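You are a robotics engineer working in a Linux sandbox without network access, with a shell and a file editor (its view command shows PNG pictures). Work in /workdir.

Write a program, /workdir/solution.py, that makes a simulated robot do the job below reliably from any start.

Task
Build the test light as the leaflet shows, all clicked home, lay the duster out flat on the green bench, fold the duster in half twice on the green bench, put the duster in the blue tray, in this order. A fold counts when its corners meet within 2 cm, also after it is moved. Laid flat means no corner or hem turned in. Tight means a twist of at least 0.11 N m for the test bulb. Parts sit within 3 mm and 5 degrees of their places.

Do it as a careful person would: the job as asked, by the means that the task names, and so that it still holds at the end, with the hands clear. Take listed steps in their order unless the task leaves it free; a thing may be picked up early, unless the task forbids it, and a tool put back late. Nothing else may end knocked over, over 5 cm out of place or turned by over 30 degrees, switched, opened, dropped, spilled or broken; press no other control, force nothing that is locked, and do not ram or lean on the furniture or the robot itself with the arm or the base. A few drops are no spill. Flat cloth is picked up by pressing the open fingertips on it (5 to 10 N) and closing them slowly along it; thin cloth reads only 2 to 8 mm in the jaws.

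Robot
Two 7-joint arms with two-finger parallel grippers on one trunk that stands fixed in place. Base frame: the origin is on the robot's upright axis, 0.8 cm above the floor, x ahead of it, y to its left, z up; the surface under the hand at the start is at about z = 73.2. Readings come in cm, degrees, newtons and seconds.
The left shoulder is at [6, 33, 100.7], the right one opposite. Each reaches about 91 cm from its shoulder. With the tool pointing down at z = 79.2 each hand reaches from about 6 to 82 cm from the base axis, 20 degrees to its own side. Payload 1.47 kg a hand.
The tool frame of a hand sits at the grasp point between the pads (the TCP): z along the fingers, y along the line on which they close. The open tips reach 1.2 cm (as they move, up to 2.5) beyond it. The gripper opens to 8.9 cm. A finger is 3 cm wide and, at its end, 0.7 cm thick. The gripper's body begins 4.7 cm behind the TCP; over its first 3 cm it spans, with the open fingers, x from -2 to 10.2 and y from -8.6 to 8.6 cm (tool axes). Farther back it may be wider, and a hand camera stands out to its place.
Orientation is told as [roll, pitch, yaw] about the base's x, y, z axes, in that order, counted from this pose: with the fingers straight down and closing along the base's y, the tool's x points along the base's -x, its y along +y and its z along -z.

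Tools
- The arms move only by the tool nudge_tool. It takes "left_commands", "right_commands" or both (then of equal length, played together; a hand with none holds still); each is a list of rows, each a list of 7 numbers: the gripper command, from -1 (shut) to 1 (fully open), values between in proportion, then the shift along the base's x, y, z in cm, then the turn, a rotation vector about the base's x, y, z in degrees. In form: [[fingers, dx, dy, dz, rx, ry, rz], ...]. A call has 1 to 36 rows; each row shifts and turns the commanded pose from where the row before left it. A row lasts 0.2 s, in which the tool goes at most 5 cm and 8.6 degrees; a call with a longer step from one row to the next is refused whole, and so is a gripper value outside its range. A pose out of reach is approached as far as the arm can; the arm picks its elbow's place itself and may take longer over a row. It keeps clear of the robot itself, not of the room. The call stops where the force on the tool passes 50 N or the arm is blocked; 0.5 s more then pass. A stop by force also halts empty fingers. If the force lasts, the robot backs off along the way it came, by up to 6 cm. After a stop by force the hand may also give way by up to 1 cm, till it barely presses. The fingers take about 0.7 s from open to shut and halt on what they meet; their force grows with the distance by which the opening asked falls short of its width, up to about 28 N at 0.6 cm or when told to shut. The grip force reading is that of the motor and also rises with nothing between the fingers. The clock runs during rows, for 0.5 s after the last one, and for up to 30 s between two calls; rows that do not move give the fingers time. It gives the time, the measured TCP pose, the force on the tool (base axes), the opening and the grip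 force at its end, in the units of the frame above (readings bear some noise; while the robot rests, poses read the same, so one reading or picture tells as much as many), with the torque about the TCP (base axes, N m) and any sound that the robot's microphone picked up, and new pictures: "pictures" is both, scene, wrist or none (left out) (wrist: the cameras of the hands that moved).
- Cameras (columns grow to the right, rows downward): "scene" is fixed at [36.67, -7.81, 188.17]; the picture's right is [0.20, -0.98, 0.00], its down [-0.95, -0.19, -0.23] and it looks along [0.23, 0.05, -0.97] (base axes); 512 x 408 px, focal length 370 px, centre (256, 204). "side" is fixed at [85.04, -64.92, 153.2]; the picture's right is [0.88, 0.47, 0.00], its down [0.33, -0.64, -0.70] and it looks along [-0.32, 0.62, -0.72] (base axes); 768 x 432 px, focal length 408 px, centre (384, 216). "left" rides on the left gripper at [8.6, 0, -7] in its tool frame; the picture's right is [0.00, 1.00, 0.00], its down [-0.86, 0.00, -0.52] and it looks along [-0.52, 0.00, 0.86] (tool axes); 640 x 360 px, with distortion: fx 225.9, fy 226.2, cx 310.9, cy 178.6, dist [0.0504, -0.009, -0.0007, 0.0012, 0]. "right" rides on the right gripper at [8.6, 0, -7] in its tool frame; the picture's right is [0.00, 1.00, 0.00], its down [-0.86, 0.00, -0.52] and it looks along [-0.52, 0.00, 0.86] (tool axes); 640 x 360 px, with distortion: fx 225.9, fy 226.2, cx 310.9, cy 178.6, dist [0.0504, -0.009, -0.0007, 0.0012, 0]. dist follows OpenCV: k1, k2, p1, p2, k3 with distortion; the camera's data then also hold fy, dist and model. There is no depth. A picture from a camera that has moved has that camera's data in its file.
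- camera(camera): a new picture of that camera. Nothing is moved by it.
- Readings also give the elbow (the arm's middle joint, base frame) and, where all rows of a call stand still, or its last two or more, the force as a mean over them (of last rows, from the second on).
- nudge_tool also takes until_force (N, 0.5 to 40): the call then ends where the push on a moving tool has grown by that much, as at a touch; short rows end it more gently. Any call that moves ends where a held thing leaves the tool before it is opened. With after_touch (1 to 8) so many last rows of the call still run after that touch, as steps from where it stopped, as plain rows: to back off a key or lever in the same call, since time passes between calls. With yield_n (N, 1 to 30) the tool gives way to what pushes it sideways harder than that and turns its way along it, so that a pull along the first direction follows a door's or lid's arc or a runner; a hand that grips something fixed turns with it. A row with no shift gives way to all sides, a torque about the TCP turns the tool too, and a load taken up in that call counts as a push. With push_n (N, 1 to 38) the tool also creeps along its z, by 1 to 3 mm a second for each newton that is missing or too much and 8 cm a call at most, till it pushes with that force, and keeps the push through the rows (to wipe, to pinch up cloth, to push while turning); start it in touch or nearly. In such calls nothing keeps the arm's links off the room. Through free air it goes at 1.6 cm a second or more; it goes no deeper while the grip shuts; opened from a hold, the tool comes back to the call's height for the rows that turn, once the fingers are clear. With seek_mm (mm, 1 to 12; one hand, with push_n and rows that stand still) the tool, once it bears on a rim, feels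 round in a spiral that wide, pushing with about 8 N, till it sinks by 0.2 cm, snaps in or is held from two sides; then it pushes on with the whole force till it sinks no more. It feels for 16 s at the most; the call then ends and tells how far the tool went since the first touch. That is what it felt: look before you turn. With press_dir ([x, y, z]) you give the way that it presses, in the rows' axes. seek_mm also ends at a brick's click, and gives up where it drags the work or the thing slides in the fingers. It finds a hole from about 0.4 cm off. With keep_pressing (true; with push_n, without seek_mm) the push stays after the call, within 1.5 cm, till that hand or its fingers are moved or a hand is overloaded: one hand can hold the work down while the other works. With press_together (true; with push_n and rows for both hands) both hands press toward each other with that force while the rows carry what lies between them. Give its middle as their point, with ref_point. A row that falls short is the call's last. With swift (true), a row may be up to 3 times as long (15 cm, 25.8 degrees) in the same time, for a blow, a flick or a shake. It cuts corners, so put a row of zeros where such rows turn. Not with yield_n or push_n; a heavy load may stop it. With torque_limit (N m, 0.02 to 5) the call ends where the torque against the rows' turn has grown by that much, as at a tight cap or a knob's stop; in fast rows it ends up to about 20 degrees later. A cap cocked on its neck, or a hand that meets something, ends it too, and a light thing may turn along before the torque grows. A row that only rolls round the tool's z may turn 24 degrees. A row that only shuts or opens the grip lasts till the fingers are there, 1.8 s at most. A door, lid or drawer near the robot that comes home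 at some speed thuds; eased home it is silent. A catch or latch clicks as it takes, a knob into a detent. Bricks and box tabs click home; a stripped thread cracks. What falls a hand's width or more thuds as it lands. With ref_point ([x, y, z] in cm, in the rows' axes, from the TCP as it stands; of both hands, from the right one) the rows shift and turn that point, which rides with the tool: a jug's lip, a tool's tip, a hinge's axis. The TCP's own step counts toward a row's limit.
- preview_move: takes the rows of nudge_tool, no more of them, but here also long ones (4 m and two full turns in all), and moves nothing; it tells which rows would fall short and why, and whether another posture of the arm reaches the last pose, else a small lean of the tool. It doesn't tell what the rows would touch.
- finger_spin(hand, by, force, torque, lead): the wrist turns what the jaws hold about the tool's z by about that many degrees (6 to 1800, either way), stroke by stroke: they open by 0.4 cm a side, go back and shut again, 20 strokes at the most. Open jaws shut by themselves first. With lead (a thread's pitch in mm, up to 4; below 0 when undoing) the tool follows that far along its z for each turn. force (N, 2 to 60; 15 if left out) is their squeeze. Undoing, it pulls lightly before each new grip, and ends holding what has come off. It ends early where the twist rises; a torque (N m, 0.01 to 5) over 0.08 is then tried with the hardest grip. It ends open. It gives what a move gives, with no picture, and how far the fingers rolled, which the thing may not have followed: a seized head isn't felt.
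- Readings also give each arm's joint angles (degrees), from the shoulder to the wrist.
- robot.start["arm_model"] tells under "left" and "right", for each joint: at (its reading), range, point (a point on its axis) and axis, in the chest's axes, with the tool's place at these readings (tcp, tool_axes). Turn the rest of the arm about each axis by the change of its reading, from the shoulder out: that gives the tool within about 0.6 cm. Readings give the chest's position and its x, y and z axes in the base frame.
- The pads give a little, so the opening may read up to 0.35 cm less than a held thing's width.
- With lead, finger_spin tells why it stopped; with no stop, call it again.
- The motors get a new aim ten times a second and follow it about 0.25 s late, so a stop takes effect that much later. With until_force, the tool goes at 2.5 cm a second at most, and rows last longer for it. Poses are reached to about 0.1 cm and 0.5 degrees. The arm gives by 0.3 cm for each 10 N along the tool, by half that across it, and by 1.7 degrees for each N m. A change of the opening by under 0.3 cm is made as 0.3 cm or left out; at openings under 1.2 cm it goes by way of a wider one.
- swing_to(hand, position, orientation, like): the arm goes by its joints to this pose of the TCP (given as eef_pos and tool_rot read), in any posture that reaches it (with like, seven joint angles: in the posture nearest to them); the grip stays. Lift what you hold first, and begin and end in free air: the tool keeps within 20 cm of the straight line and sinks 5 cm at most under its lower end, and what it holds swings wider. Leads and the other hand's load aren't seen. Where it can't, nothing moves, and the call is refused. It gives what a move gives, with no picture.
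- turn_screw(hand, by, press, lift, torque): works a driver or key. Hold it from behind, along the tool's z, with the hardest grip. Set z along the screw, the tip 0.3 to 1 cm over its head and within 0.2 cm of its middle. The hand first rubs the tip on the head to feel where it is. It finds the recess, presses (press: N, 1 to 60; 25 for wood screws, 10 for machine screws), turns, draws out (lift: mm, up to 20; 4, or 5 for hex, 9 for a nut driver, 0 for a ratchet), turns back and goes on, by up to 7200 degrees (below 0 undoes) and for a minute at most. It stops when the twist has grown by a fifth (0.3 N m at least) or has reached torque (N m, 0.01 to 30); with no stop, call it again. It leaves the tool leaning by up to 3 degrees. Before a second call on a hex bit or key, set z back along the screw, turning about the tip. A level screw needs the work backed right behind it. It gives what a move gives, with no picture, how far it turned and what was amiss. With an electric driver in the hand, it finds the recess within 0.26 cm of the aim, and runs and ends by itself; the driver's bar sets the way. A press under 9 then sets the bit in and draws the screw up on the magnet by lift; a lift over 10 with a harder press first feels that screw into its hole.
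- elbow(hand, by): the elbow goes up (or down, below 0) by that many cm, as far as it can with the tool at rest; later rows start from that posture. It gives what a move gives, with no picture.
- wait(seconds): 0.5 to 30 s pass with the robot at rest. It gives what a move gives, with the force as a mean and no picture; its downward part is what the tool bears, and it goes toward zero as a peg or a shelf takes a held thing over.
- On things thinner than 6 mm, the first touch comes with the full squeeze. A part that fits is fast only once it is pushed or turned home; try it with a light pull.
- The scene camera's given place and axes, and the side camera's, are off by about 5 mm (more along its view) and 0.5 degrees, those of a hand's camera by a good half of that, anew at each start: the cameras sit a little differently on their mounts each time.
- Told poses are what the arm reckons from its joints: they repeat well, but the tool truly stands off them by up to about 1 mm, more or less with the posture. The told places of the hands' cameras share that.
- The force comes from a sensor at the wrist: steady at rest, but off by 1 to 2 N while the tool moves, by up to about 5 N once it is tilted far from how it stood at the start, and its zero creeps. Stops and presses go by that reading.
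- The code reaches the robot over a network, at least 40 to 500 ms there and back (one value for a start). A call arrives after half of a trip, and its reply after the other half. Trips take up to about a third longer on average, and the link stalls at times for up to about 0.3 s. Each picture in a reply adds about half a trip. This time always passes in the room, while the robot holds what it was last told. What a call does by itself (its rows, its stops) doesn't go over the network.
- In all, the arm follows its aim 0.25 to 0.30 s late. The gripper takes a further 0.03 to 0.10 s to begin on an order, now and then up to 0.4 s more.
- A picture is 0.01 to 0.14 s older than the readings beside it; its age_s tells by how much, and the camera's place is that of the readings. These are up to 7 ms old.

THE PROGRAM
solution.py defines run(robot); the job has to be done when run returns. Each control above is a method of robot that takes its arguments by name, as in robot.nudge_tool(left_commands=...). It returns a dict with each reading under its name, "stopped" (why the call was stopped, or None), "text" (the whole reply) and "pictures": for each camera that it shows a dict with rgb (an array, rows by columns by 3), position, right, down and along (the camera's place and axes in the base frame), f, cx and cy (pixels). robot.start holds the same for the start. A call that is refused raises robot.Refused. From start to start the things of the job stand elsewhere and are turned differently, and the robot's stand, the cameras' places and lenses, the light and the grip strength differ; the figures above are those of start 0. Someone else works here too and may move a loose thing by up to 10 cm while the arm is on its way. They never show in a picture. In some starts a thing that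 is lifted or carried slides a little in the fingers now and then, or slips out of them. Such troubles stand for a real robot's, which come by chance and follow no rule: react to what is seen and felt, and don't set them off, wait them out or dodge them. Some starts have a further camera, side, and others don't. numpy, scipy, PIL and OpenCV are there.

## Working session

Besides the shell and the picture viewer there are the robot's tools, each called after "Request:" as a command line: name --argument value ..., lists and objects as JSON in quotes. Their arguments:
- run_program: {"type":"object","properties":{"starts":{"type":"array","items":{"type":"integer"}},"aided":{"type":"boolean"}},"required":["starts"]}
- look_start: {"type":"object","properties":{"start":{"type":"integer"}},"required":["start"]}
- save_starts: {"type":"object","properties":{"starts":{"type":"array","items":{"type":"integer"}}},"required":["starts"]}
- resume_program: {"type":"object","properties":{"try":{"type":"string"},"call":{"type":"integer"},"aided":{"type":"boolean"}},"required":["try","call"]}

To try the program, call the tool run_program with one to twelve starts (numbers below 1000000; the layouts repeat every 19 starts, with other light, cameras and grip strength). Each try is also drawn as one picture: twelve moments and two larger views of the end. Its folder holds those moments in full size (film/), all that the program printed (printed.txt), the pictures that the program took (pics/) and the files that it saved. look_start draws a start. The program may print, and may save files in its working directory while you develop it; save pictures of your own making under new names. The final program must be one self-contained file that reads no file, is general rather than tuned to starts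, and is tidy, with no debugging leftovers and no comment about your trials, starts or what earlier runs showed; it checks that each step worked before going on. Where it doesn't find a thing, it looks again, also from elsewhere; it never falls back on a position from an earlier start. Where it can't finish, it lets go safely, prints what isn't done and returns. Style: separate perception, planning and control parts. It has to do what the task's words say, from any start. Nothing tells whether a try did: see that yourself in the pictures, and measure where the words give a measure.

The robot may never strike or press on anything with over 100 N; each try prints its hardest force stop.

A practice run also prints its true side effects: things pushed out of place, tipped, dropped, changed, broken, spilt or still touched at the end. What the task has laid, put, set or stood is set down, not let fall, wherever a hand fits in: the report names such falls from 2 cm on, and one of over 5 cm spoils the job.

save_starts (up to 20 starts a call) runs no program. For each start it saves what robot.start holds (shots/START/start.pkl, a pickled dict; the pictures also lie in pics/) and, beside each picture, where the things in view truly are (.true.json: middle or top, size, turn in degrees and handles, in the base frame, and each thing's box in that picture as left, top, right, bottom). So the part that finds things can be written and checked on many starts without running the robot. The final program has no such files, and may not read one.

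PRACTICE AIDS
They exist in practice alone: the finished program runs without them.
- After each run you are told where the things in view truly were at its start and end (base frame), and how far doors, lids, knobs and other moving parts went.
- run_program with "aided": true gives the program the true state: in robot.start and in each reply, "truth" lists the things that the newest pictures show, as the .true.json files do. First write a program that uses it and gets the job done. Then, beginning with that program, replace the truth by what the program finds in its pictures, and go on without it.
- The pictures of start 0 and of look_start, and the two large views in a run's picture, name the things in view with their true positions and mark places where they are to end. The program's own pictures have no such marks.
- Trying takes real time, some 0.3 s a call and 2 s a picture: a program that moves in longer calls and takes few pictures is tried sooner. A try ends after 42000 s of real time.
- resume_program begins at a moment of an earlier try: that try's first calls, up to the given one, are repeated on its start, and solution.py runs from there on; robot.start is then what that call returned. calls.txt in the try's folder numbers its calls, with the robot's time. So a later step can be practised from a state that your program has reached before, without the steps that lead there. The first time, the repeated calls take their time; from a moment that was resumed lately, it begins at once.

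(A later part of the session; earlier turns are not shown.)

```bash
cd /workdir && wc -l src/*.py && cat src/80_duster.py
```

```text
   118 src/00_head.py
   177 src/10_models.py
   118 src/20_view.py
    65 src/24_board.py
    90 src/26_parts.py
    92 src/28_bench.py
    79 src/30_cloth.py
    62 src/40_arm.py
   164 src/45_space.py
   219 src/50_grasp.py
   264 src/55_fold.py
   267 src/60_hand.py
    99 src/70_cell.py
   257 src/75_build.py
   200 src/80_duster.py
    26 src/90_run.py
  2297 total
class Folder:
    """Lays the duster out flat, folds it twice and puts it in the tray. It looks at the duster before each step."""

    TUGS = np.array([(1, 1), (-1, -1), (1, -1), (-1, 1)])

    def __init__(self, cell):
        self.cell, self.scene, self.hand, self.planner = cell, cell.scene, cell.use(cell.left), None
        self.folds, self.tugs, self.misses, self.is_hem_bent = [], 0, 0, False
        self.survey()
        self.place = self.last_seen = np.array([self.scene.low[0] + 21, (self.scene.tray[1, 3] - 1) / 2])

    def survey(self):
        """Looks over the bench between the board and the wall."""
        views, wall = [], self.scene.high[1]
        for x, y in ((0, 8), (14, 27), (-10, 30), (-3, wall - 15), (8, wall - 20), (-12, wall - 20)):
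            try:
                views.append(self.cell.look(self.hand, slab(24, 24, 0, 1) + (x, y, 0), 34))
                if len(views) > 3:
                    return self.scene.update_duster_side(views)
            except Mishap as mishap:
                print(f"Looking for the tray: {mishap}.")
        raise Failure("the blue tray is nowhere to be seen")

    def find_tray(self):
        """Looks for the tray where it was, and else all over."""
        try:
            self.scene.update_tray([self.cell.look(self.hand, apply(self.scene.tray, TRAY * 1.15), 32)])
        except Mishap:
            self.survey()

    def finish(self):
        for _ in self.cell.rounds(45):
            try:
                duster, self.planner = self.look(), FoldPlanner(self.scene, self.cell.hands)
                while self.folds and not is_folded(duster, self.folds):
                    self.folds.pop()
                if not self.folds and not is_flat(duster, allowance=self.tugs > 11):
                    self.spread(duster)
                elif not self.folds:
                    self.fold_first(duster)
                elif len(self.folds) == 1:
                    self.fold_second(duster)
                else:
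                    self.find_tray()
                    if self.is_in_tray(duster.points):
                        return
                    self.stow(duster)
            except Mishap as mishap:
                print(f"The duster: {mishap}; looking again.")
                for hand in self.cell.hands:
                    hand.let_go()
        raise Failure("the duster won't take its shape")

    def is_in_tray(self, places):
        return np.abs(apply(inverse(self.scene.tray), at_height(places, 0))).max() < TRAY_SIDE / 2

    def level(self):
        """The height of the duster's outline."""
        return 0.15 + 0.2 * len(self.folds) + TRAY_FLOOR * self.is_in_tray(self.last_seen)

    def look(self):
        """The duster's whole outline, from above the place where it should be or else from wherever it is found."""
        hand, side = self.cell.use(self.hand), (34, 30, 19)[len(self.folds)]
        elsewhere = iter([self.place, self.scene.tray[:2, 3], (10, 10), (-10, 10), (15, 40)])
        area, views = slab(side, side, 0, 0) + at_height(self.last_seen, 0), []
        for _ in range(9):
            views.append(self.cell.look(hand, area, 5 + side))
            duster = Outline.find(views, "yellow", self.level(), (self.scene.low[0] - 4, -10), (30, self.scene.high[1]))
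            if not duster:
                area = slab(side, side, 0, 0) + at_height(next(elsewhere, self.place), 0)
            elif len(duster.hidden):
                area = at_height(duster.hidden[::8, None] + 2 * self.TUGS, 0).reshape(-1, 3)
            else:
                self.last_seen = duster.middle
                return duster
        raise Failure("the duster is nowhere to be seen")

    def check_unmoved(self, hand, duster):
        hand.rest()
        if not duster.is_seen_in(hand.view(), "yellow"):
            raise Mishap("it has moved")

    def spread(self, duster):
        """Drags the next corner out; what trails behind it is drawn flat."""
        way = self.TUGS[self.tugs % 4]
        self.tugs += 1
        self.tug(duster, way, self.place + way * (16.5, 13.5))

    def tug(self, duster, way, goal):
        space = self.scene.space()
        self.drag(space, plan_tug(space, self.hand, duster, way, np.maximum(goal, self.scene.low + 1.7)), TUG_OPENING)
        self.last_seen = self.place

    def drag(self, space, poses, opening):
        """Comes down from the first pose, slides through the next ones under a light push, and goes up to the last."""
        self.hand.travel(space, poses[0], opening)
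        Team(self.hand).slide(poses[1:-1, None])
        self.hand.move(raised(self.hand.pose, 2), poses[-1], step=3)

    def fold_first(self, duster):
        """Both hands drag the flat duster to the front edge and lift it. They swing it along briskly, so that its lower end trails."""
        near = duster.corners()[0]
        carry = self.planner.first_fold(length(near[0] - near[1]), THIN_OVERHANG + (0, -0.25, 0.25)[self.misses % 3])
        if not carry:
            raise Mishap("the hands can't reach its corners")
        team, self.cell.parked = Team(*self.cell.hands), []
        presses = [scoop.pressing(at_height(near.mean(0), 0), heading(bearing(near[0] - near[1]) - 90)) for scoop in carry.scoops]
        for hand, pose in zip(team.hands, presses):
            hand.travel(self.scene.space(), raised(pose, 4), TUG_OPENING)
        self.check_unmoved(self.hand, duster)
        team.slide([presses, [scoop.pressing(carry.start, BACK) for scoop in carry.scoops]])
        team.move(raised(team.poses, 2.5))
        team.move(carry.taking[0], opening=FULL_OPENING)
        self.take_hem(team, carry)
        team.move(*carry.way[:-3], step=2.5)
        team.move(*carry.way[-3:-1], step=4.99)
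        team.move(carry.way[-1], step=1.8)
        offsets = self.find_hem(team, carry, DUSTER_SIDE)
        skew = (offsets[0] - offsets[1]) @ carry.along / DUSTER_SIDE
        self.fold_over(team, carry, [offsets.mean(0) + scoop.aside * skew * carry.along for scoop in carry.scoops])

    def fold_second(self, duster):
        lengthwise = duster.axes(self.folds[0])[1]
        carry = self.prepare(duster, self.planner.second_fold, self.handiest([lengthwise, -lengthwise]))
        if carry:
            team = self.pick_up(duster, carry)
            self.fold_over(team, carry, [self.find_hem(team, carry, DUSTER_SIDE / 2).mean(0) - 0.5 * carry.along])

    def stow(self, duster):
        """Carries the duster by a hem, near the four corners so that they stay together."""
        self.planner, way = FoldPlanner(self.scene, self.cell.hands), self.handiest([duster.axes(fold)[0] for fold in self.folds])
        aside = -STOW_ASIDE * np.sign(sum(self.folds) @ duster.axes(way)[1])
        carry = self.prepare(duster, lambda ends: self.planner.stow(ends, aside), way)
        if carry:
            team = self.pick_up(duster, carry)
            self.last_seen = self.scene.tray[:2, 3]
            team.glide(carry.landing, Scoop.RELEASE, 1.4)

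    def handiest(self, ways):
        """The one of the duster's directions that is to point to the back. A hem that was caught badly is turned away."""
        return max(ways, key=lambda way: way[0] - 3 * (self.is_hem_bent and way[0] > 0.8))

    def prepare(self, duster, plan, way):
        """The planned carry, if a hem juts over the front edge and the way points to the back.

        Else the duster is turned where there is room for that, and slid to the edge.
        """
        angle, ends = -bearing(way), duster.ends()
        carry = abs(angle) < 5 and -0.4 < self.planner.edge - ends[0, 0] - THICK_OVERHANG < 0.7 and plan(ends)
        if not carry:
            space, place = self.scene.space(), self.planner.scooping_place(plan, length(np.subtract(*duster.ends(way))))
            is_close = abs(angle) < 10 and abs(duster.middle[1] - place[1]) < 4
            places = [place] if is_close else [(place[0] + 4, self.place[1]), place + (3, 0), place]
            self.drag(space, plan_turn(space, self.hand, duster.middle, places, angle), TURN_OPENING)
            self.folds = [heading(bearing(fold) + angle) for fold in self.folds]
            self.last_seen, self.is_hem_bent = place, False
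        return carry

    def pick_up(self, duster, carry):
        hand = self.cell.use(carry.scoops[0].hand)
        hand.travel(self.scene.space(), carry.taking[0, 0], FULL_OPENING)
        self.check_unmoved(hand, duster)
        self.take_hem(Team(hand), carry)
        Team(hand).move(*carry.way, step=1.8)
        return Team(hand)

    def take_hem(self, team, carry):
        """Scoops the hem up. A grip that misses a layer or bunches the hem is let go, though less readily each time."""
        team.move(carry.taking[1], step=2)
        team.glide(carry.taking[2:], Scoop.OPENINGS[2:], 0.8)
        thin, thick = np.add(GRIP_READINGS[len(self.folds)], self.misses // 2 * np.array([-0.04, 0.1]))
        if not all(max(thin, 0.1) < hand.opening < thick for hand in team.hands):
            self.misses, self.is_hem_bent = self.misses + 1, True
            back = replace(carry, scoops=[replace(scoop, toe=0) for scoop in carry.scoops], hem=carry.start[:2], along=BACK, way_up=1)
            team.glide(self.planner.landing(back, np.zeros((2, 2)))[3:], Scoop.RELEASE[3:], 1.4)
            raise Mishap("its hem wasn't caught well")
        self.misses, self.is_hem_bent = 0, False
        for hand in team.hands:
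            hand.raise_elbow()

    @staticmethod
    def find_hem(team, carry, width):
        """How far the left and the right corner of the hem that is on the bench lie from their planned places."""
        team.hands[0].rest()
        views, offsets = [hand.view() for hand in team.hands], []
        for view, side in zip((views[0], views[-1]), heading(bearing(carry.along) + (90, -90)) * np.sign(carry.along[0])):
            place = carry.hem + side * width / 2
            outline = Outline.find([view], "yellow", 0.15, place - 14, place + 14)
            corner = outline and outline.corner_near(place, side - carry.along)
            if corner is None:
                raise Mishap("it doesn't lie as it should")
            offsets.append(corner - place)
        return np.array(offsets)

    def fold_over(self, team, carry, offsets):
        self.folds.append(carry.along)
        self.last_seen = carry.hem + carry.along * DUSTER_SIDE / 4
        team.glide(self.planner.landing(carry, offsets), Scoop.RELEASE, 1.4)
```

```bash
cd /workdir && cat src/55_fold.py && cat src/30_cloth.py
```

```text
def cloth_poses(space, hand, tips, attitudes, opening, margin=0.5):
    """The easiest poses that bring the fingertips' lowest edge through the points, or None, and their cost.

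    `attitudes` offers an azimuth, a lean and a cost for the whole way.
    Off the surface, the hand leans along its arm where that eases its reach.
    """
    best, lowest, easings = None, np.inf, np.array([0, 8, -8, 16, -16, 26, -26, 38, -38])
    leans = easings[:, None, None] * heading(hand.outward(tips)) * (tips[:, 2:] > 1)
    for azimuth, lean, cost in sorted(attitudes, key=lambda offer: offer[2]):
        if cost >= lowest:
            break
        rotations = np.array([[attitude(azimuth, lean + more) for more in row] for row in leans])
        to_middle = UP * np.abs(rotations[..., 2, :1]) + at_height(lean / max(length(lean), 12), 0)
        poses, chosen = tips_at(tips + PAD_HALF_WIDTH * to_middle, rotations, opening), []
        costs = space.strain(hand, poses.reshape(-1, 4, 4)).reshape(poses.shape[:2]) / 2 + np.abs(easings)[:, None] / 24
        for station in range(len(tips)) if cost + costs.min(0).sum() < lowest else ():
            choice, effort = space.cheapest(poses[:, station, None], costs[:, station], opening, margin, 1.2, lowest - cost)
            if choice is None:
                break
            chosen, cost = chosen + [poses[choice, station]], cost + effort
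        if len(chosen) == len(tips):
            best, lowest = np.array(chosen), cost
    return best, lowest


def plan_tug(space, hand, duster, way, goal):
    """Poses that press on the duster's corner that points that way, and drag it to the goal or as near as is clear."""
    liking = duster.points @ unit(way) + 10 * duster.sharpness
    for _ in range(6):
        index = np.argmax(liking)
        start = duster.points[index] + 1.4 * duster.inward[index]
        liking[length(duster.points - start) < 2.5] = -np.inf
        outward = heading(hand.outward(start))
        attitudes = [(bearing(goal - start) + flip + angle, outward * lean, abs(angle) / 30 + abs(lean) / 8)
                     for flip in (0, 180) for angle in (0, 30, -30, 60, -60, 90) for lean in (0, 12, -12, 24, -24, 36)]
        for share in (1, 0.9, 0.8, 0.6):
            way_along = np.linspace(start, start + share * (goal - start), 6)
            tips = at_height(way_along[[0, *range(6), -1]], [7] + [PRESS_HEIGHT] * 6 + [7])
            poses, _ = cloth_poses(space, hand, tips, attitudes, TUG_OPENING, margin=0.8)
            if poses is not None:
                return poses[[0, 1, -2, -1]]
    raise Mishap("there is no room to drag it")


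def plan_turn(space, hand, middle, places, angle):
    """Poses that press on the duster's middle and slide it through the places. They turn it by the angle on the first leg."""
    tips = at_height([middle, middle, *places, places[-1]], [7] + [PRESS_HEIGHT] * (len(places) + 1) + [7])
    offers = [tips_at(tips, np.array([attitude(azimuth) for azimuth in azimuths]), TURN_OPENING)
              for azimuths in np.arange(0, 360, 20)[:, None] + angle * (np.arange(len(tips)) > 1)
              if keeps_off_stops(hand, tips, azimuths)]
    choice, _ = space.best(hand, offers, np.zeros(len(offers)), TURN_OPENING, 0.5)
    if choice is None:
        raise Mishap("there is no room to turn it")
    return offers[choice]


def keeps_off_stops(hand, places, azimuths):
    """Whether the wrist can follow the azimuths through the places without unwinding."""
    return np.ptp(np.round((azimuths - hand.outward(places)) / 360)) == 0


def easiest(plans):
    return min(filter(None, plans), key=lambda plan: plan.cost, default=None)


@dataclass
class Scoop:
    """How a hand takes a hem that juts over the bench's front edge, `aside` of its middle, with the camera `facing` left or right.

    The lower finger dips below the edge, meets the hem and turns it up, so that the fingers take all layers by their faces.
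    To spare its arm, the hand may dip with a `roll` to the left, and shut with another roll and less of a `lean`.
    Two hands `toe` the hem the way that it is to fall, or its slack middle may flop back.
    """

    hand: object
    overhang: float
    aside: float
    facing: int
    roll: float
    last_roll: float
    lean: float
    last_lean: float
    toe: float = 0

    OPENINGS, RELEASE = (8.8, 8.8, 8.8, 8.8, 2.6, 1.3, 0, 0), (0, 0, 0, 0, 1.3, 4.2, 4.2)
    LANDING_LEANS = (18, 30), (32, 30), (14, 24), (11, 18), (32, 18), (7, 12), (4, 6)

    def __post_init__(self):
        self.cost = (self.roll ** 2 + self.last_roll ** 2 / 2) / 100 + (25 - self.lean) / 3 + (10 - self.last_lean) / 8

    def poses(self, hem, along, stations, way_up=1, dipping=0, toe=0):
        """The tool poses for stations: the lower fingertip's run from the hem along the duster, its height, lean and opening."""
        runs, heights, leans, openings = np.transpose(stations)[..., None]
        left, rolls = way_up * heading(bearing(along) + 90), [self.roll] * dipping + [self.last_roll] * len(runs)
        rotations = np.array([turn(at_height(-way_up * lean * left, 0)) @ attitude(bearing(self.facing * left) + toe, roll * left)
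                              for lean, roll in zip(leans, rolls)])
        across = rotations[:, :, 1] * np.sign(rotations[0, :2, 1] @ along)
        tips = hem + at_height(runs * along + self.aside * left, 0) + heights * UP
        return tips_at(tips + across * openings / 2, rotations, openings)

    def taking(self, hem, along, onward=()):
        """The poses that take the hem and go on through the runs and heights."""
        dip = min(FULL_OPENING * heading(self.lean)[1] - PAD_HALF_WIDTH * abs(heading(self.roll)[1]) - 0.35, 2.3)
        edge = self.overhang - 0.3
        low = min(dip * heading(self.lean)[1], edge) - 0.3
        runs = -0.8, low, edge, edge + 0.3, 2.65, 2.9, 3.4, 3.5
        heights = 1.6, -dip, min(1.4 * (edge - low) - dip, 1), 1.3, 1.3, 1.3, 1.3, 1.4
        stations = zip(runs, heights, [max(self.last_lean, 0), self.lean, self.lean, 14, *[self.last_lean] * 4], self.OPENINGS)
        return self.poses(hem, along, [*stations, *((*station, min(self.last_lean, 0), 0) for station in onward)], dipping=4)

    def landing(self, hem, along, way_up, early_lean, lean, toe=0, approach=()):
        """The poses that come through the runs and heights, lay the hem down and slip out from under it."""
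        runs, heights = (8.3, 4.3, 2.3, 2.1, 0.9, -1.8, -1.1), (8.8, 5, 2.5, 1, 1, 1, 7)
        stations = zip(runs, heights, [0.8 * lean] + [lean] * 5 + [0.7 * lean], self.RELEASE)
        return self.poses(hem, along, [*((*station, early_lean, 0) for station in approach), *stations], way_up, toe=toe * way_up)

    def landings(self, hem, along, way_up, approach=()):
        """Landings that differ in lean and toe, and their costs. A hem that is to fall to the back can do without toe."""
        styles = [(*leans, toe) for leans in self.LANDING_LEANS for toe in {self.toe, 0}]
        costs = [(early > lean) + (30 - lean) ** 2 / 50 + (toe != self.toe) * (15 if way_up > 0 else 1) for early, lean, toe in styles]
        return [self.landing(hem, along, way_up, *style, approach) for style in styles], np.array(costs)

    def pressing(self, hem, along):
        """The pose in which the fingertips are about to press on the duster beside its hem."""
        lean = min(self.last_lean, 0)
        return self.poses(hem, along, [(self.overhang + 1.3, PRESS_HEIGHT - 2.2 * heading(lean)[1], lean, TUG_OPENING)])[0]


def keep_apart(scoops):
    """Whether two hands keep clear of each other while they take a hem."""
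    lefts, rights = (scoop.taking((0, 0, 0), BACK)[3::4] for scoop in scoops)
    return all(Space(apply(left, GRIPPER_SKIN), np.inf).clearance([right], 0)[0] > 0.5 for left, right in zip(lefts, rights))


@dataclass
class Carry:
    """How the hands take a hem, their way from there, and how they lay the duster down. Each station has a pose for each hand."""

    scoops: list
    taking: np.ndarray
    way: np.ndarray
    landing: np.ndarray
    start: np.ndarray
    hem: np.ndarray
    along: np.ndarray
    way_up: int
    cost: float


class FoldPlanner:
    """Plans the carries that begin at the bench's front edge, where the arms' stands are in the way."""

    def __init__(self, scene, hands):
        self.scene, self.hands, self.edge, self.spaces = scene, hands, scene.low[0], {}
        for hand in hands:
            arms = [apply(inverse(hand.frame), (STAND if other is hand else OTHER_ARM) + other.arm.shoulder) for other in hands]
            self.spaces[hand] = scene.space(more=arms)
            self.spaces[hand].straight_wrist_cost = 4

    def room(self, middle, sides):
        """How far a duster with these sides lies from the nearest obstacle."""
        body = grid(middle - np.divide(sides, 2), middle + np.divide(sides, 2), 1)
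        return self.spaces[self.hands[0]].tree.query(at_height(body, 0.5))[0].min()

    def scoops(self, hand, hem, aside=0):
        """The easiest ways for the hand to take a hem whose middle is there: one for each facing and roll."""
        is_far = abs(hem[1] + aside - hand.shoulder[1]) > 50
        ways = itertools.product((1, -1), (0, 10, -10, 17, -17, 24, -24, 30, -30), (25, 20, 15), (10, 0, -12))
        offers = [Scoop(hand, self.edge - hem[0], aside, facing, roll, roll * is_far, *leans) for facing, roll, *leans in ways]
        space, takings, found = self.spaces[hand], np.array([offer.taking(at_height(hem, 0), BACK) for offer in offers]), set()
        poses, which = np.unique(takings.reshape(-1, 4, 4), axis=0, return_inverse=True)
        costs = space.strain(hand, poses)[which.reshape(len(offers), -1)].max(1) + [offer.cost for offer in offers]
        for index in np.argsort(costs)[:np.isfinite(costs).sum()]:
            kind = offers[index].facing, offers[index].roll
            if kind not in found and space.clearance(takings[index], FULL_OPENING).min() > 0.3:
                found.add(kind)
                offers[index].cost = costs[index]
                yield offers[index]

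    def best(self, hand, options, costs, opening, roomy=0.6, lowest=np.inf):
        """The cheapest of the options that the hand can follow, and its cost."""
        costs = np.where([keeps_off_stops(hand, poses[:, :3, 3], bearing(poses[:, :3, 0])) for poses in options], costs, np.inf)
        choice, cost = self.spaces[hand].best(hand, options, costs, opening, 0.2, roomy, lowest)
        return (options[0], np.inf) if choice is None else (options[choice], cost)

    def carry(self, scoops, start, along, onward, approach, landings, roomy=0.6):
        """The easiest carry, or None. The runs and heights of `onward` and `approach` lead from the scoops to the landing.

        Each landing offers a place for the hem, the direction in which the duster lies from there, its way up and a cost.
        """
        start, best = at_height(start, 0), None
        rises = [scoop.taking(start, along, onward) for scoop in scoops]
        effort = sum(self.best(scoop.hand, [rise], scoop.cost, FULL_OPENING)[1] for scoop, rise in zip(scoops, rises))
        for hem, way, way_up, cost in sorted(landings, key=lambda landing: landing[3]):
            paths, cost, lowest = [], cost + effort + 1 - way_up * way @ along, best.cost if best else np.inf
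            for scoop, rise in zip(scoops, rises):
                if cost < lowest:
                    falls, costs = scoop.landings(hem, way, way_up, approach)
                    options = [np.concatenate([scoop.hand.way(rise[-1], fall[0], 9, 48)[11:-1:12], fall]) for fall in falls]
                    fall, cost = self.best(scoop.hand, options, cost + costs, Scoop.RELEASE[-1], roomy, lowest)
                    paths.append(np.concatenate([rise, fall[3:]]))
            if cost < lowest:
                legs = np.split(np.stack(paths, 1), [len(Scoop.OPENINGS), -len(Scoop.RELEASE)])
                best = Carry(scoops, *legs, start, hem[:2], way, way_up, cost)
        return best

    def landing(self, carry, offsets):
        """The landing with as much of each hand's offset as keeps it clear."""
        shares, paths = np.array([1, 0.75, 0.5, 0]), []
        for scoop, offset in zip(carry.scoops, offsets):
            options, costs = zip(*(scoop.landings(at_height(carry.hem + share * offset, 0), carry.along, carry.way_up) for share in shares))
            costs = costs + 20 * (1 - shares[:, None]) * length(offset)
            paths.append(self.best(scoop.hand, np.concatenate(options), costs.ravel(), Scoop.RELEASE[-1])[0])
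        return np.stack(paths, 1)

    def first_fold(self, width, overhang):
        """Both hands let the duster hang from its near corners, lay its lower half down and bring their hem back over it."""
        limits = BOARD_SIZE[1] / 2 + width / 2 + 0.8, apply(self.scene.tray, TRAY)[:, 1].min() - width / 2 - 0.8
        hang, landings, carries = DUSTER_SIDE - GRIP_DEPTH, [], []
        approach = np.array([(0, 2.8), (0, 1.5), (4, -0.8), (8, -3.7), (15.5, -12.5)]) + (-HEM_RUN, hang)
        for way_up, depth, aside in itertools.product((1, -1), (10, 13, 16, 20, 24, 28), (0, -2, 2)):
            middle = np.array([self.edge + depth + way_up, np.mean(limits) + aside])
            if self.room(middle, (width / 2 + 2, width)) > 0.5:
                hem = at_height(middle - way_up * BACK * width / 4, 0)
                landings.append((hem, way_up * BACK, way_up, depth / 8 + abs(aside) + max(self.edge + 8 - hem[0], 0)))
        for inset, y in itertools.product(CORNER_INSETS, np.linspace(*limits, 3)):
            start, cost = (self.edge - overhang, y), 5 * (inset - CORNER_INSETS[0])
            if any(carry and carry.cost < cost + 5 for carry in carries):
                break
            pairs = itertools.product(self.scoops(self.hands[0], start, width / 2 - inset),
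                                      self.scoops(self.hands[1], start, CORNER_INSETS[0] - width / 2))
            for pair in itertools.islice(filter(keep_apart, sorted(pairs, key=lambda pair: pair[0].cost + pair[1].cost)), 2):
                pair[0].toe, pair[1].toe = -25, 25
                offers = [(*landing[:3], landing[3] + cost) for landing in landings]
                carries.append(self.carry(pair, start, BACK, [(7, 4), (12, 10)], approach, offers, roomy=2))
        return easiest(carries)

    def second_fold(self, ends):
        """One hand takes the strip's near end over to its far end. If that is far off, it draws the strip nearer as it rises."""
        back = unit(ends[0] - ends[1])
        scoops = [scoop for hand in self.hands for scoop in itertools.islice(self.scoops(hand, ends[0]), 2)]
        return easiest(self.carry([scoop], ends[0], -back, [(5.4 - pull / 2, 5), (8.5 - pull, 10), (13.7 - pull, 10.5)], [],
                                  [(at_height(ends[1] + max(pull - 2.3, 0) * back, 0), back, -1, pull ** 2 / 30)])
                       for scoop in scoops for pull in (0, 6, 10, 14))

    def stow(self, ends, aside):
        """The hand beside the tray lays the folded duster in it with its crease first. Turning it over would shift its layers."""
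        hand, tray, size = self.hands[0], self.scene.tray, DUSTER_SIDE / 2
        landings = [(at_height(tray[:2, 3] - (size / 2 - 1.3) * way, TRAY_FLOOR), way, way_up, 8 * (1 - way_up))
                    for way in heading(bearing(tray[:3, 0]) + np.arange(0, 360, 90)) for way_up in (1, -1)]
        return easiest(self.carry([scoop], ends[0], unit(ends[1] - ends[0]), [(5.4, 5), (9, 10), (size, 17)], [(size, 17), (size, 13)],
                                  landings) for scoop in itertools.islice(self.scoops(hand, ends[0], aside), 2))

    def scooping_place(self, plan, size):
        """Where at the front edge the plan is easiest to carry out, for a duster of that length, even if it lies a little aside."""
        ys, costs = np.arange(0, self.scene.tray[1, 3], 2), []
        places = np.stack([np.full_like(ys, self.edge - THICK_OVERHANG - 0.15 + size / 2), ys], 1)
        for place in places:
            is_free = self.room(place, (size, DUSTER_SIDE / 2)) > 0.7
            carry = is_free and plan(place + np.outer((-size / 2, size / 2), BACK))
            costs.append(carry.cost if carry else 50 if is_free else 100)
        return places[1 + np.argmin(np.convolve(costs + np.abs(ys - ys.mean()) / 8, (1, 3, 1), "valid"))]


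class Outline:
    """The outline of the duster or the tray, seen from above."""

    CELL = 0.125

    def __init__(self, places, patch, seen):
        contour = max(cv2.findContours(patch.astype(np.uint8), cv2.RETR_EXTERNAL, cv2.CHAIN_APPROX_NONE)[0], key=len)[:, 0]
        disc = (length(grid((-2.5, -2.5), (2.5, 2.5), self.CELL)) <= 2.5).astype(np.float32)
        edge = contour[:, 1], contour[:, 0]
        self.points, self.middle, self.area = places[edge], places[patch].mean(0), patch.sum() * self.CELL ** 2
        self.hidden = self.points[~ndimage.binary_erosion(seen, iterations=4, border_value=1)[edge]]
        sums = cv2.filter2D(at_height(places, 1) * patch[..., None], -1, disc / disc.sum())[edge]
        self.sharpness = 1 - 2 * sums[:, 2]
        self.inward = unit(sums[:, :2] / sums[:, 2:] - self.points)
        self.yaw = cv2.minAreaRect(self.points.astype(np.float32))[2]

    @classmethod
    def find(cls, views, colour, height, low, high):
        """The largest patch of that colour within the rectangle, or None."""
        places = grid(low, high, cls.CELL)
        points = at_height(places, height)
        own = sum(view.sample(view.colours[colour], points) for view in views)
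        seen = sum(view.sample(view.unhidden, points) for view in views)
        patches, count = ndimage.label(ndimage.binary_opening(own > 0.5 * seen))
        sizes = np.bincount(patches.ravel())[1:] * cls.CELL ** 2
        if not count or sizes.max() < 40:
            return None
        return cls(places, ndimage.binary_fill_holes(patches == np.argmax(sizes) + 1), seen > 0.5)

    def axes(self, direction=(1, 0)):
        """The direction of the sides that is nearest to the given one, and the one to the left of it."""
        yaw = self.yaw + 90 * np.round((bearing(direction) - self.yaw) / 90)
        return heading(np.array([yaw, yaw + 90]))

    def corners(self, direction=(1, 0)):
        """The corners as seen along that direction, indexed [behind or ahead, left or right]."""
        diagonals = np.array([[(-1, 1), (-1, -1)], [(1, 1), (1, -1)]]) @ self.axes(direction)
        return self.points[np.argmax(diagonals @ self.points.T, -1)]

    def corner_near(self, place, direction):
        """The corner within 9 cm of the place that points in that direction, or None."""
        near = self.points[length(self.points - place) < 9]
        return near[np.argmax(near @ direction)] if len(near) else None

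    def spans(self, direction=(1, 0)):
        """Where the outline begins and ends along that direction, from its middle, in six lanes from left to right."""
        along, across = self.axes(direction) @ (self.points - self.middle).T
        lanes = np.linspace(across.max() - 2.2, across.min() + 2.2, 6)
        return np.array([np.percentile(along[np.abs(across - lane) < 0.5], (25, 75)) for lane in lanes])

    def ends(self, direction=(1, 0)):
        """The middles of the side behind and of the side ahead."""
        return self.middle + np.outer(np.median(self.spans(direction), 0), self.axes(direction)[0])

    def is_seen_in(self, view, colour):
        """Whether the view shows the outline where it was, be it thin or thick there."""
        inside, outside = (np.array([at_height(self.points + self.inward * depth, z) for z in (0, 1.2)]) for depth in (0.7, -0.9))
        wrong = view.sample(view.colours["green"], inside).min(0) + view.sample(view.colours[colour], outside).min(0)
        return wrong.sum() < 0.2 * view.sample(view.unhidden, inside[0]).sum() + 1


def is_flat(duster, allowance):
    """Whether the duster has its full size everywhere and four sharp corners. The allowance is for corners that curl."""
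    if duster.area < 0.945 * DUSTER_SIDE ** 2:
        return False
    widths = np.diff([duster.spans(axis) for axis in duster.axes()])
    sharpness = [duster.sharpness[length(duster.points - corner) < 0.6].max() for corner in duster.corners().reshape(4, 2)]
    return widths.min() > 0.955 * DUSTER_SIDE and min(sharpness) > 0.33 - 0.05 * allowance


def is_folded(duster, folds):
    """Whether the duster has the shape that the folds give it; each is the direction in which its crease lies."""
    sizes = np.array([DUSTER_SIDE / 2, DUSTER_SIDE / len(folds)])
    if abs(duster.area / sizes.prod() - 1) > 0.2:
        return False
    excess = np.diff([duster.spans(axis) for axis in duster.axes(folds[0])])[..., 0] - sizes[:, None]
    return excess.min() > -2 and excess.max() < 2
```

```bash
cd /workdir && cat src/00_head.py src/10_models.py
```

```text
"""Build the test light, lay the duster flat, fold it twice and put it in the tray.

Lengths are in cm and angles in degrees. Poses are 4x4 matrices. All planning is done in the
work frame: its origin lies on the bench top under the middle of the test light's board,
x points to the back of the bench, y to the left and z up.
"""
import itertools
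import re
from contextlib import suppress
from dataclasses import dataclass, replace
from functools import cached_property

import cv2
import numpy as np
from scipy import ndimage, optimize
from scipy.spatial import ConvexHull, cKDTree
from scipy.spatial.transform import Rotation

# ======================================================================================
# Geometry
# ======================================================================================

UP = np.array([0.0, 0.0, 1.0])
BACK = np.array([1.0, 0.0])
TOOL_DOWN = np.diag([-1.0, 1.0, -1.0])


class Failure(Exception):
    """A step of the job can't be finished."""


class Mishap(Exception):
    """One action went wrong; the step may look again and go on."""


class NoWay(Mishap):
    """No clear way leads to a pose."""


class Refusal(Mishap):
    """The robot refused a call and moved nothing."""


def unit(v):
    v = np.asarray(v, float)
    return v / np.maximum(np.linalg.norm(v, axis=-1, keepdims=True), 1e-12)


def length(v):
    return np.linalg.norm(v, axis=-1)


def wrap(angle):
    return (angle + 180) % 360 - 180


def bearing(v):
    v = np.asarray(v)
    return np.degrees(np.arctan2(v[..., 1], v[..., 0]))


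def heading(angle):
    a = np.radians(angle)
    return np.stack([np.cos(a), np.sin(a)], -1)


def at_height(xy, z):
    xy = np.asarray(xy, float)[..., :2]
    return np.concatenate([xy, np.zeros_like(xy[..., :1]) + np.asarray(z)[..., None]], -1)


def turn(vector):
    return Rotation.from_rotvec(np.asarray(vector, float), degrees=True).as_matrix()


def turn_vector(rotation):
    return Rotation.from_matrix(rotation).as_rotvec(degrees=True)


def pose_of(position=(0, 0, 0), rotation=np.eye(3)):
    position, rotation = np.asarray(position, float), np.asarray(rotation, float)
    pose = np.zeros(np.broadcast_shapes(position.shape[:-1], rotation.shape[:-2]) + (4, 4))
    pose[..., :3, :3], pose[..., :3, 3], pose[..., 3, 3] = rotation, position, 1
    return pose


def inverse(pose):
    return np.linalg.inv(pose)


def apply(pose, points):
    return np.asarray(points, float) @ pose[:3, :3].T + pose[:3, 3]


def shifted(pose, offset):
    return pose_of(offset) @ pose


def raised(pose, dz):
    return shifted(pose, UP * dz)


def attitude(azimuth, lean=(0, 0)):
    """Tool rotation: the camera side faces `azimuth`, the fingers lean by the level vector `lean`."""
    return turn([lean[1], -lean[0], 0]) @ turn(UP * (azimuth + 180)) @ TOOL_DOWN


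def azimuth_and_lean(rotation):
    axis = rotation[:3, 2]
    lean = unit(axis[:2]) * np.degrees(np.arctan2(length(axis[:2]), -axis[2]))
    return bearing(turn([-lean[1], lean[0], 0]) @ rotation[:3, 0]), lean


def grid(low, high, step):
    """Points of a level raster, indexed [x, y]."""
    return np.stack(np.meshgrid(*(np.arange(a, b + step / 2, step) for a, b in zip(low, high)), indexing="ij"), -1)


# ======================================================================================
# Shapes of the gripper, the kit, the duster and the tray
# ======================================================================================

TIME_LIMIT = 2700  # Seconds on the robot's clock.
FULL_OPENING = 8.88
PAD_HALF_WIDTH = 1.55
ARM_STIFFNESS = 4.5e4  # N cm per radian, about the shoulder.
BOARD_SIZE = np.array([9.0, 18.0, 2.2])
RIM_TOP = 2.8
USUAL_BENCH_HEIGHT = 74
BULB_PITCH = 0.36
TIGHT_TWIST = 0.11  # N m.
DUSTER_SIDE = 27.4
TUG_OPENING, TURN_OPENING = 1.5, 7.5
THIN_OVERHANG, THICK_OVERHANG = 1.45, 1.9  # How far a single and a folded hem jut over the bench's edge to be scooped up.
CORNER_INSETS = 1.7, 4.5, 7  # How far from its side the flat duster is held; the less the better.
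STOW_ASIDE = 3.0  # How far from the middle of its hem the folded duster is held.
GRIP_DEPTH = 2.2  # How much of the duster a scoop takes between the fingers.
GRIP_READINGS = (0.1, 0.28), (0.172, 0.33), (0.28, 0.5)  # What the jaws read on a smooth hem after no, one and two folds.
HEM_RUN = 3.0  # How far the hands have gone when the lower hem of the hanging duster comes to rest.
PRESS_HEIGHT = 0.4  # From here the fingertips feel their way down onto the cloth.
TRAY_SIDE, TRAY_HEIGHT, TRAY_FLOOR = 20.0, 2.8, 0.4
CLUTTER_EDGE_HEIGHT, CLUTTER_HEIGHT = 3.6, 7
LEAFLET_HEIGHT, LEAFLET_SLOPE = 28, 2.5
BACK_ROW = 44  # From this far behind the bench's front edge, things may rise as the leaflet does.


def tip_reach(opening):
    """How far the fingertips stand beyond the TCP."""
    return np.interp(opening, [0, 2.2, 3.3, 4.39, 5.5, 6.68, 7.8, 8.88], [2.5, 2.54, 2.48, 2.37, 2.2, 1.96, 1.63, 1.22])


def tips_at(point, rotation, opening=0.0):
    """The tool pose that puts the fingertips at a point."""
    return pose_of(np.asarray(point, float) - rotation[..., :3, 2] * tip_reach(opening), rotation[..., :3, :3])


def gripper_boxes(opening):
    """Low and high corners of boxes round one half of the gripper; the other half is mirrored in y."""
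    tip, pad = tip_reach(opening), opening / 2
    return np.array([[(-PAD_HALF_WIDTH, pad, tip - 4), (PAD_HALF_WIDTH, pad + 0.68, tip)],
                     [(-0.9, pad, tip - 4), (0.9, pad + 1.25, tip - 0.85)],
                     [(-1.4, pad, tip - 5.2), (1.4, pad + 2.4, tip - 3.9)],
                     [(-1.3, 0.6 * pad, -8.5), (1.3, min(pad + 4.9, 8.6), tip - 5.2)],
                     [(-3.4, -1, -26), (3.4, 5.1, -4.3)],
                     [(-6, -1, -26), (5, 3.5, -7.4)],
                     [(5, -1, -12), (11.8, 1.9, -6)]])


def box(low, high):
    return np.array(list(itertools.product(*zip(low, high))), float)


def slab(size_x, size_y, bottom, top):
    return box((-size_x / 2, -size_y / 2, bottom), (size_x / 2, size_y / 2, top))


def lathe(*profile, angles=range(0, 360, 15)):
    """Corners of a body turned about z from (height, radius) pairs."""
    return np.concatenate([at_height(heading(np.array(angles)) * radius, z) for z, radius in profile])


def tube(inner, outer, bottom, top):
    return [lathe(*itertools.product((bottom, top), (inner, outer)), angles=(a, a + 10, a + 20)) for a in range(0, 360, 20)]


def fence(size_x, size_y, wall, bottom, top):
    x, y = size_x / 2, size_y / 2
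    walls = box((x, -y, bottom), (x + wall, y, top)), box((-x, y, bottom), (x, y + wall, top))
    return [corners * [side, side, 1] for side in (1, -1) for corners in walls]


def skin(pieces, step=0.4):
    """Points spread over the faces of convex pieces."""
    points = []
    for piece in pieces:
        count = int(length(np.ptp(piece, axis=0)) / step) + 1
        weights = np.array([(i, j, count - i - j) for i in range(count + 1) for j in range(count + 1 - i)]) / count
        points.append((weights @ piece[ConvexHull(piece).simplices]).reshape(-1, 3))
    points = np.concatenate(points)
    return points[np.unique(np.round(points / step), axis=0, return_index=True)[1]]


@dataclass(eq=False)
class Part:
    """A part of the kit. Its frame has the origin under its middle and z up, as it sits in the test light."""

    name: str
    pieces: list
    colour: str
    seat: np.ndarray
    grip_height: float
    is_round: bool = True
    is_marked: bool = True
    tilts: tuple = (0, 90, 180)
    seat_floor: float = 0.85
    seat_depth: float = 0.6

    def __post_init__(self):
        self.corners = np.concatenate(self.pieces)
        self.size = np.ptp(self.corners, axis=0)
        self.skin = skin(self.pieces)

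    def middle(self, pose):
        return pose[..., :3, 3] + pose[..., :3, 2] * self.size[2] / 2

    def at(self, pose):
        return [apply(pose, piece) for piece in self.pieces]

    def resting(self, place, yaw, tilt):
        """Its pose on the bench top; when it lies, its foot points along `yaw`."""
        rotation = turn(UP * (yaw - 90)) @ turn([tilt, 0, 0])
        lowest = (self.corners @ rotation[2]).min()
        return pose_of(at_height(place[:2] - rotation[:2, 2] * self.size[2] / 2, -lowest), rotation)

    def reversed(self, pose):
        """The lying pose turned end for end."""
        return pose_of(self.middle(pose), turn(UP * 180)) @ shifted(pose, -self.middle(pose))


def tilt_of(pose):
    return np.degrees(np.arccos(np.clip(pose[..., 2, 2], -1, 1)))


GLOBE_RADIUS, GLOBE_HEIGHT = 2.25, 5.55
GLOBE = lathe(*[(GLOBE_HEIGHT + z, r) for z, r in heading(np.arange(8, 180, 20.5)) * GLOBE_RADIUS])
HOLDER = Part("bulb holder", [lathe((0, 1.9), (1.8, 1.9)), lathe((1.8, 1.65), (4, 1.65))], "brown",
              pose_of((0, 5.2, 2.2)), 3.3)
RING = Part("skirt ring", tube(1.8, 2.3, 0, 1.8), "pale", pose_of((0, 5.2, 4.0)), 1.4,
            is_marked=False, tilts=(0,), seat_floor=0.15, seat_depth=2.2)
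BULB = Part("test bulb", [lathe((0, 0.6), (0.2, 1.25), (2.4, 1.25)), lathe((2.4, 1.3), (4.6, 2.03)), GLOBE], "pale",
            pose_of((0, 5.2, 4.75)), GLOBE_HEIGHT, is_marked=False, tilts=(0, 80), seat_depth=1.45)
SWITCH = Part("switch", [slab(4, 2.2, 0, 2.0), slab(2.4, 1.3, 2.0, 2.3)], "pale",
              pose_of((0, -0.5, 2.2)), 1.7, is_round=False)
FUSE = Part("fuse bridge", [slab(3.6, 1.4, 0, 2.15)], "black",
            pose_of((2, -5.8, 2.2), turn(UP * 90)), 1.7, is_round=False)
PROBE = Part("probe terminal", [lathe((0, 0.7), (2.2, 0.7))], "blue", pose_of((-2, -7, 2.2)), 1.7)
NEON = Part("pilot neon", [lathe((0, 0.7), (1.55, 0.7), (1.88, 0.5), (2.06, 0.1))], "red",
            pose_of((-2, -4, 2.2)), 1.3, is_marked=False, tilts=(0, 90))
KIT = (HOLDER, RING, BULB, SWITCH, FUSE, PROBE, NEON)
BOARD = slab(*BOARD_SIZE[:2], 0, BOARD_SIZE[2])
STAND = skin([box((0, -14, -31), (9.7, 14, -26.7)), slab(12, 12, -26.7, 6)], 1.5)  # An arm's foot, from its shoulder.
OTHER_ARM = np.concatenate([STAND, skin([lathe((-16, 10.5), (14, 10.5))], 1.5)])
GRIPPER_SKIN = skin([box(*corners) * [1, side, 1] for corners in gripper_boxes(0) for side in (1, -1)], 1)
TRAY = slab(TRAY_SIDE, TRAY_SIDE, 0, TRAY_HEIGHT)
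TRAY_SKIN = skin(fence(TRAY_SIDE - 1, TRAY_SIDE - 1, 0.5, 0, TRAY_HEIGHT), 0.6)


def support(places):
    """The height of what a part rests on: the board's top or the bench."""
    return np.all(np.abs(np.asarray(places)[..., :2]) < BOARD_SIZE[:2] / 2, -1) * BOARD_SIZE[2]


def is_in_seat(part, pose):
    """Whether the part stands in its seat, be it clicked home or not."""
    point = UP * (GLOBE_HEIGHT if part is BULB else part.size[2] / 2)
    offset = apply(pose, point) - apply(part.seat, point)
    if part is BULB:
        return length(offset[:2]) < 1.6 and abs(offset[2]) < 1.2
    return length(offset[:2]) < 0.35 and abs(offset[2]) < 0.55 and tilt_of(pose) < 14


def rim(part, wall):
    """The pale rim round a part's seat on the board."""
    width, depth = part.size[:2] + 0.12
    height = RIM_TOP - BOARD_SIZE[2]
    pieces = tube(width / 2, width / 2 + wall, 0, height) if part.is_round else fence(width, depth, wall, 0, height)
    return [apply(part.seat, piece) for piece in pieces]


RIMS = {part: rim(part, 0.6 if part is HOLDER else 0.3) for part in (HOLDER, SWITCH, FUSE, PROBE, NEON)}
RIM_PIECES = [piece for pieces in RIMS.values() for piece in pieces]
BOARD_SKIN = skin([BOARD] + RIM_PIECES)
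TIGHT_BULB = pose_of((0, 5.2, 4.05))
```

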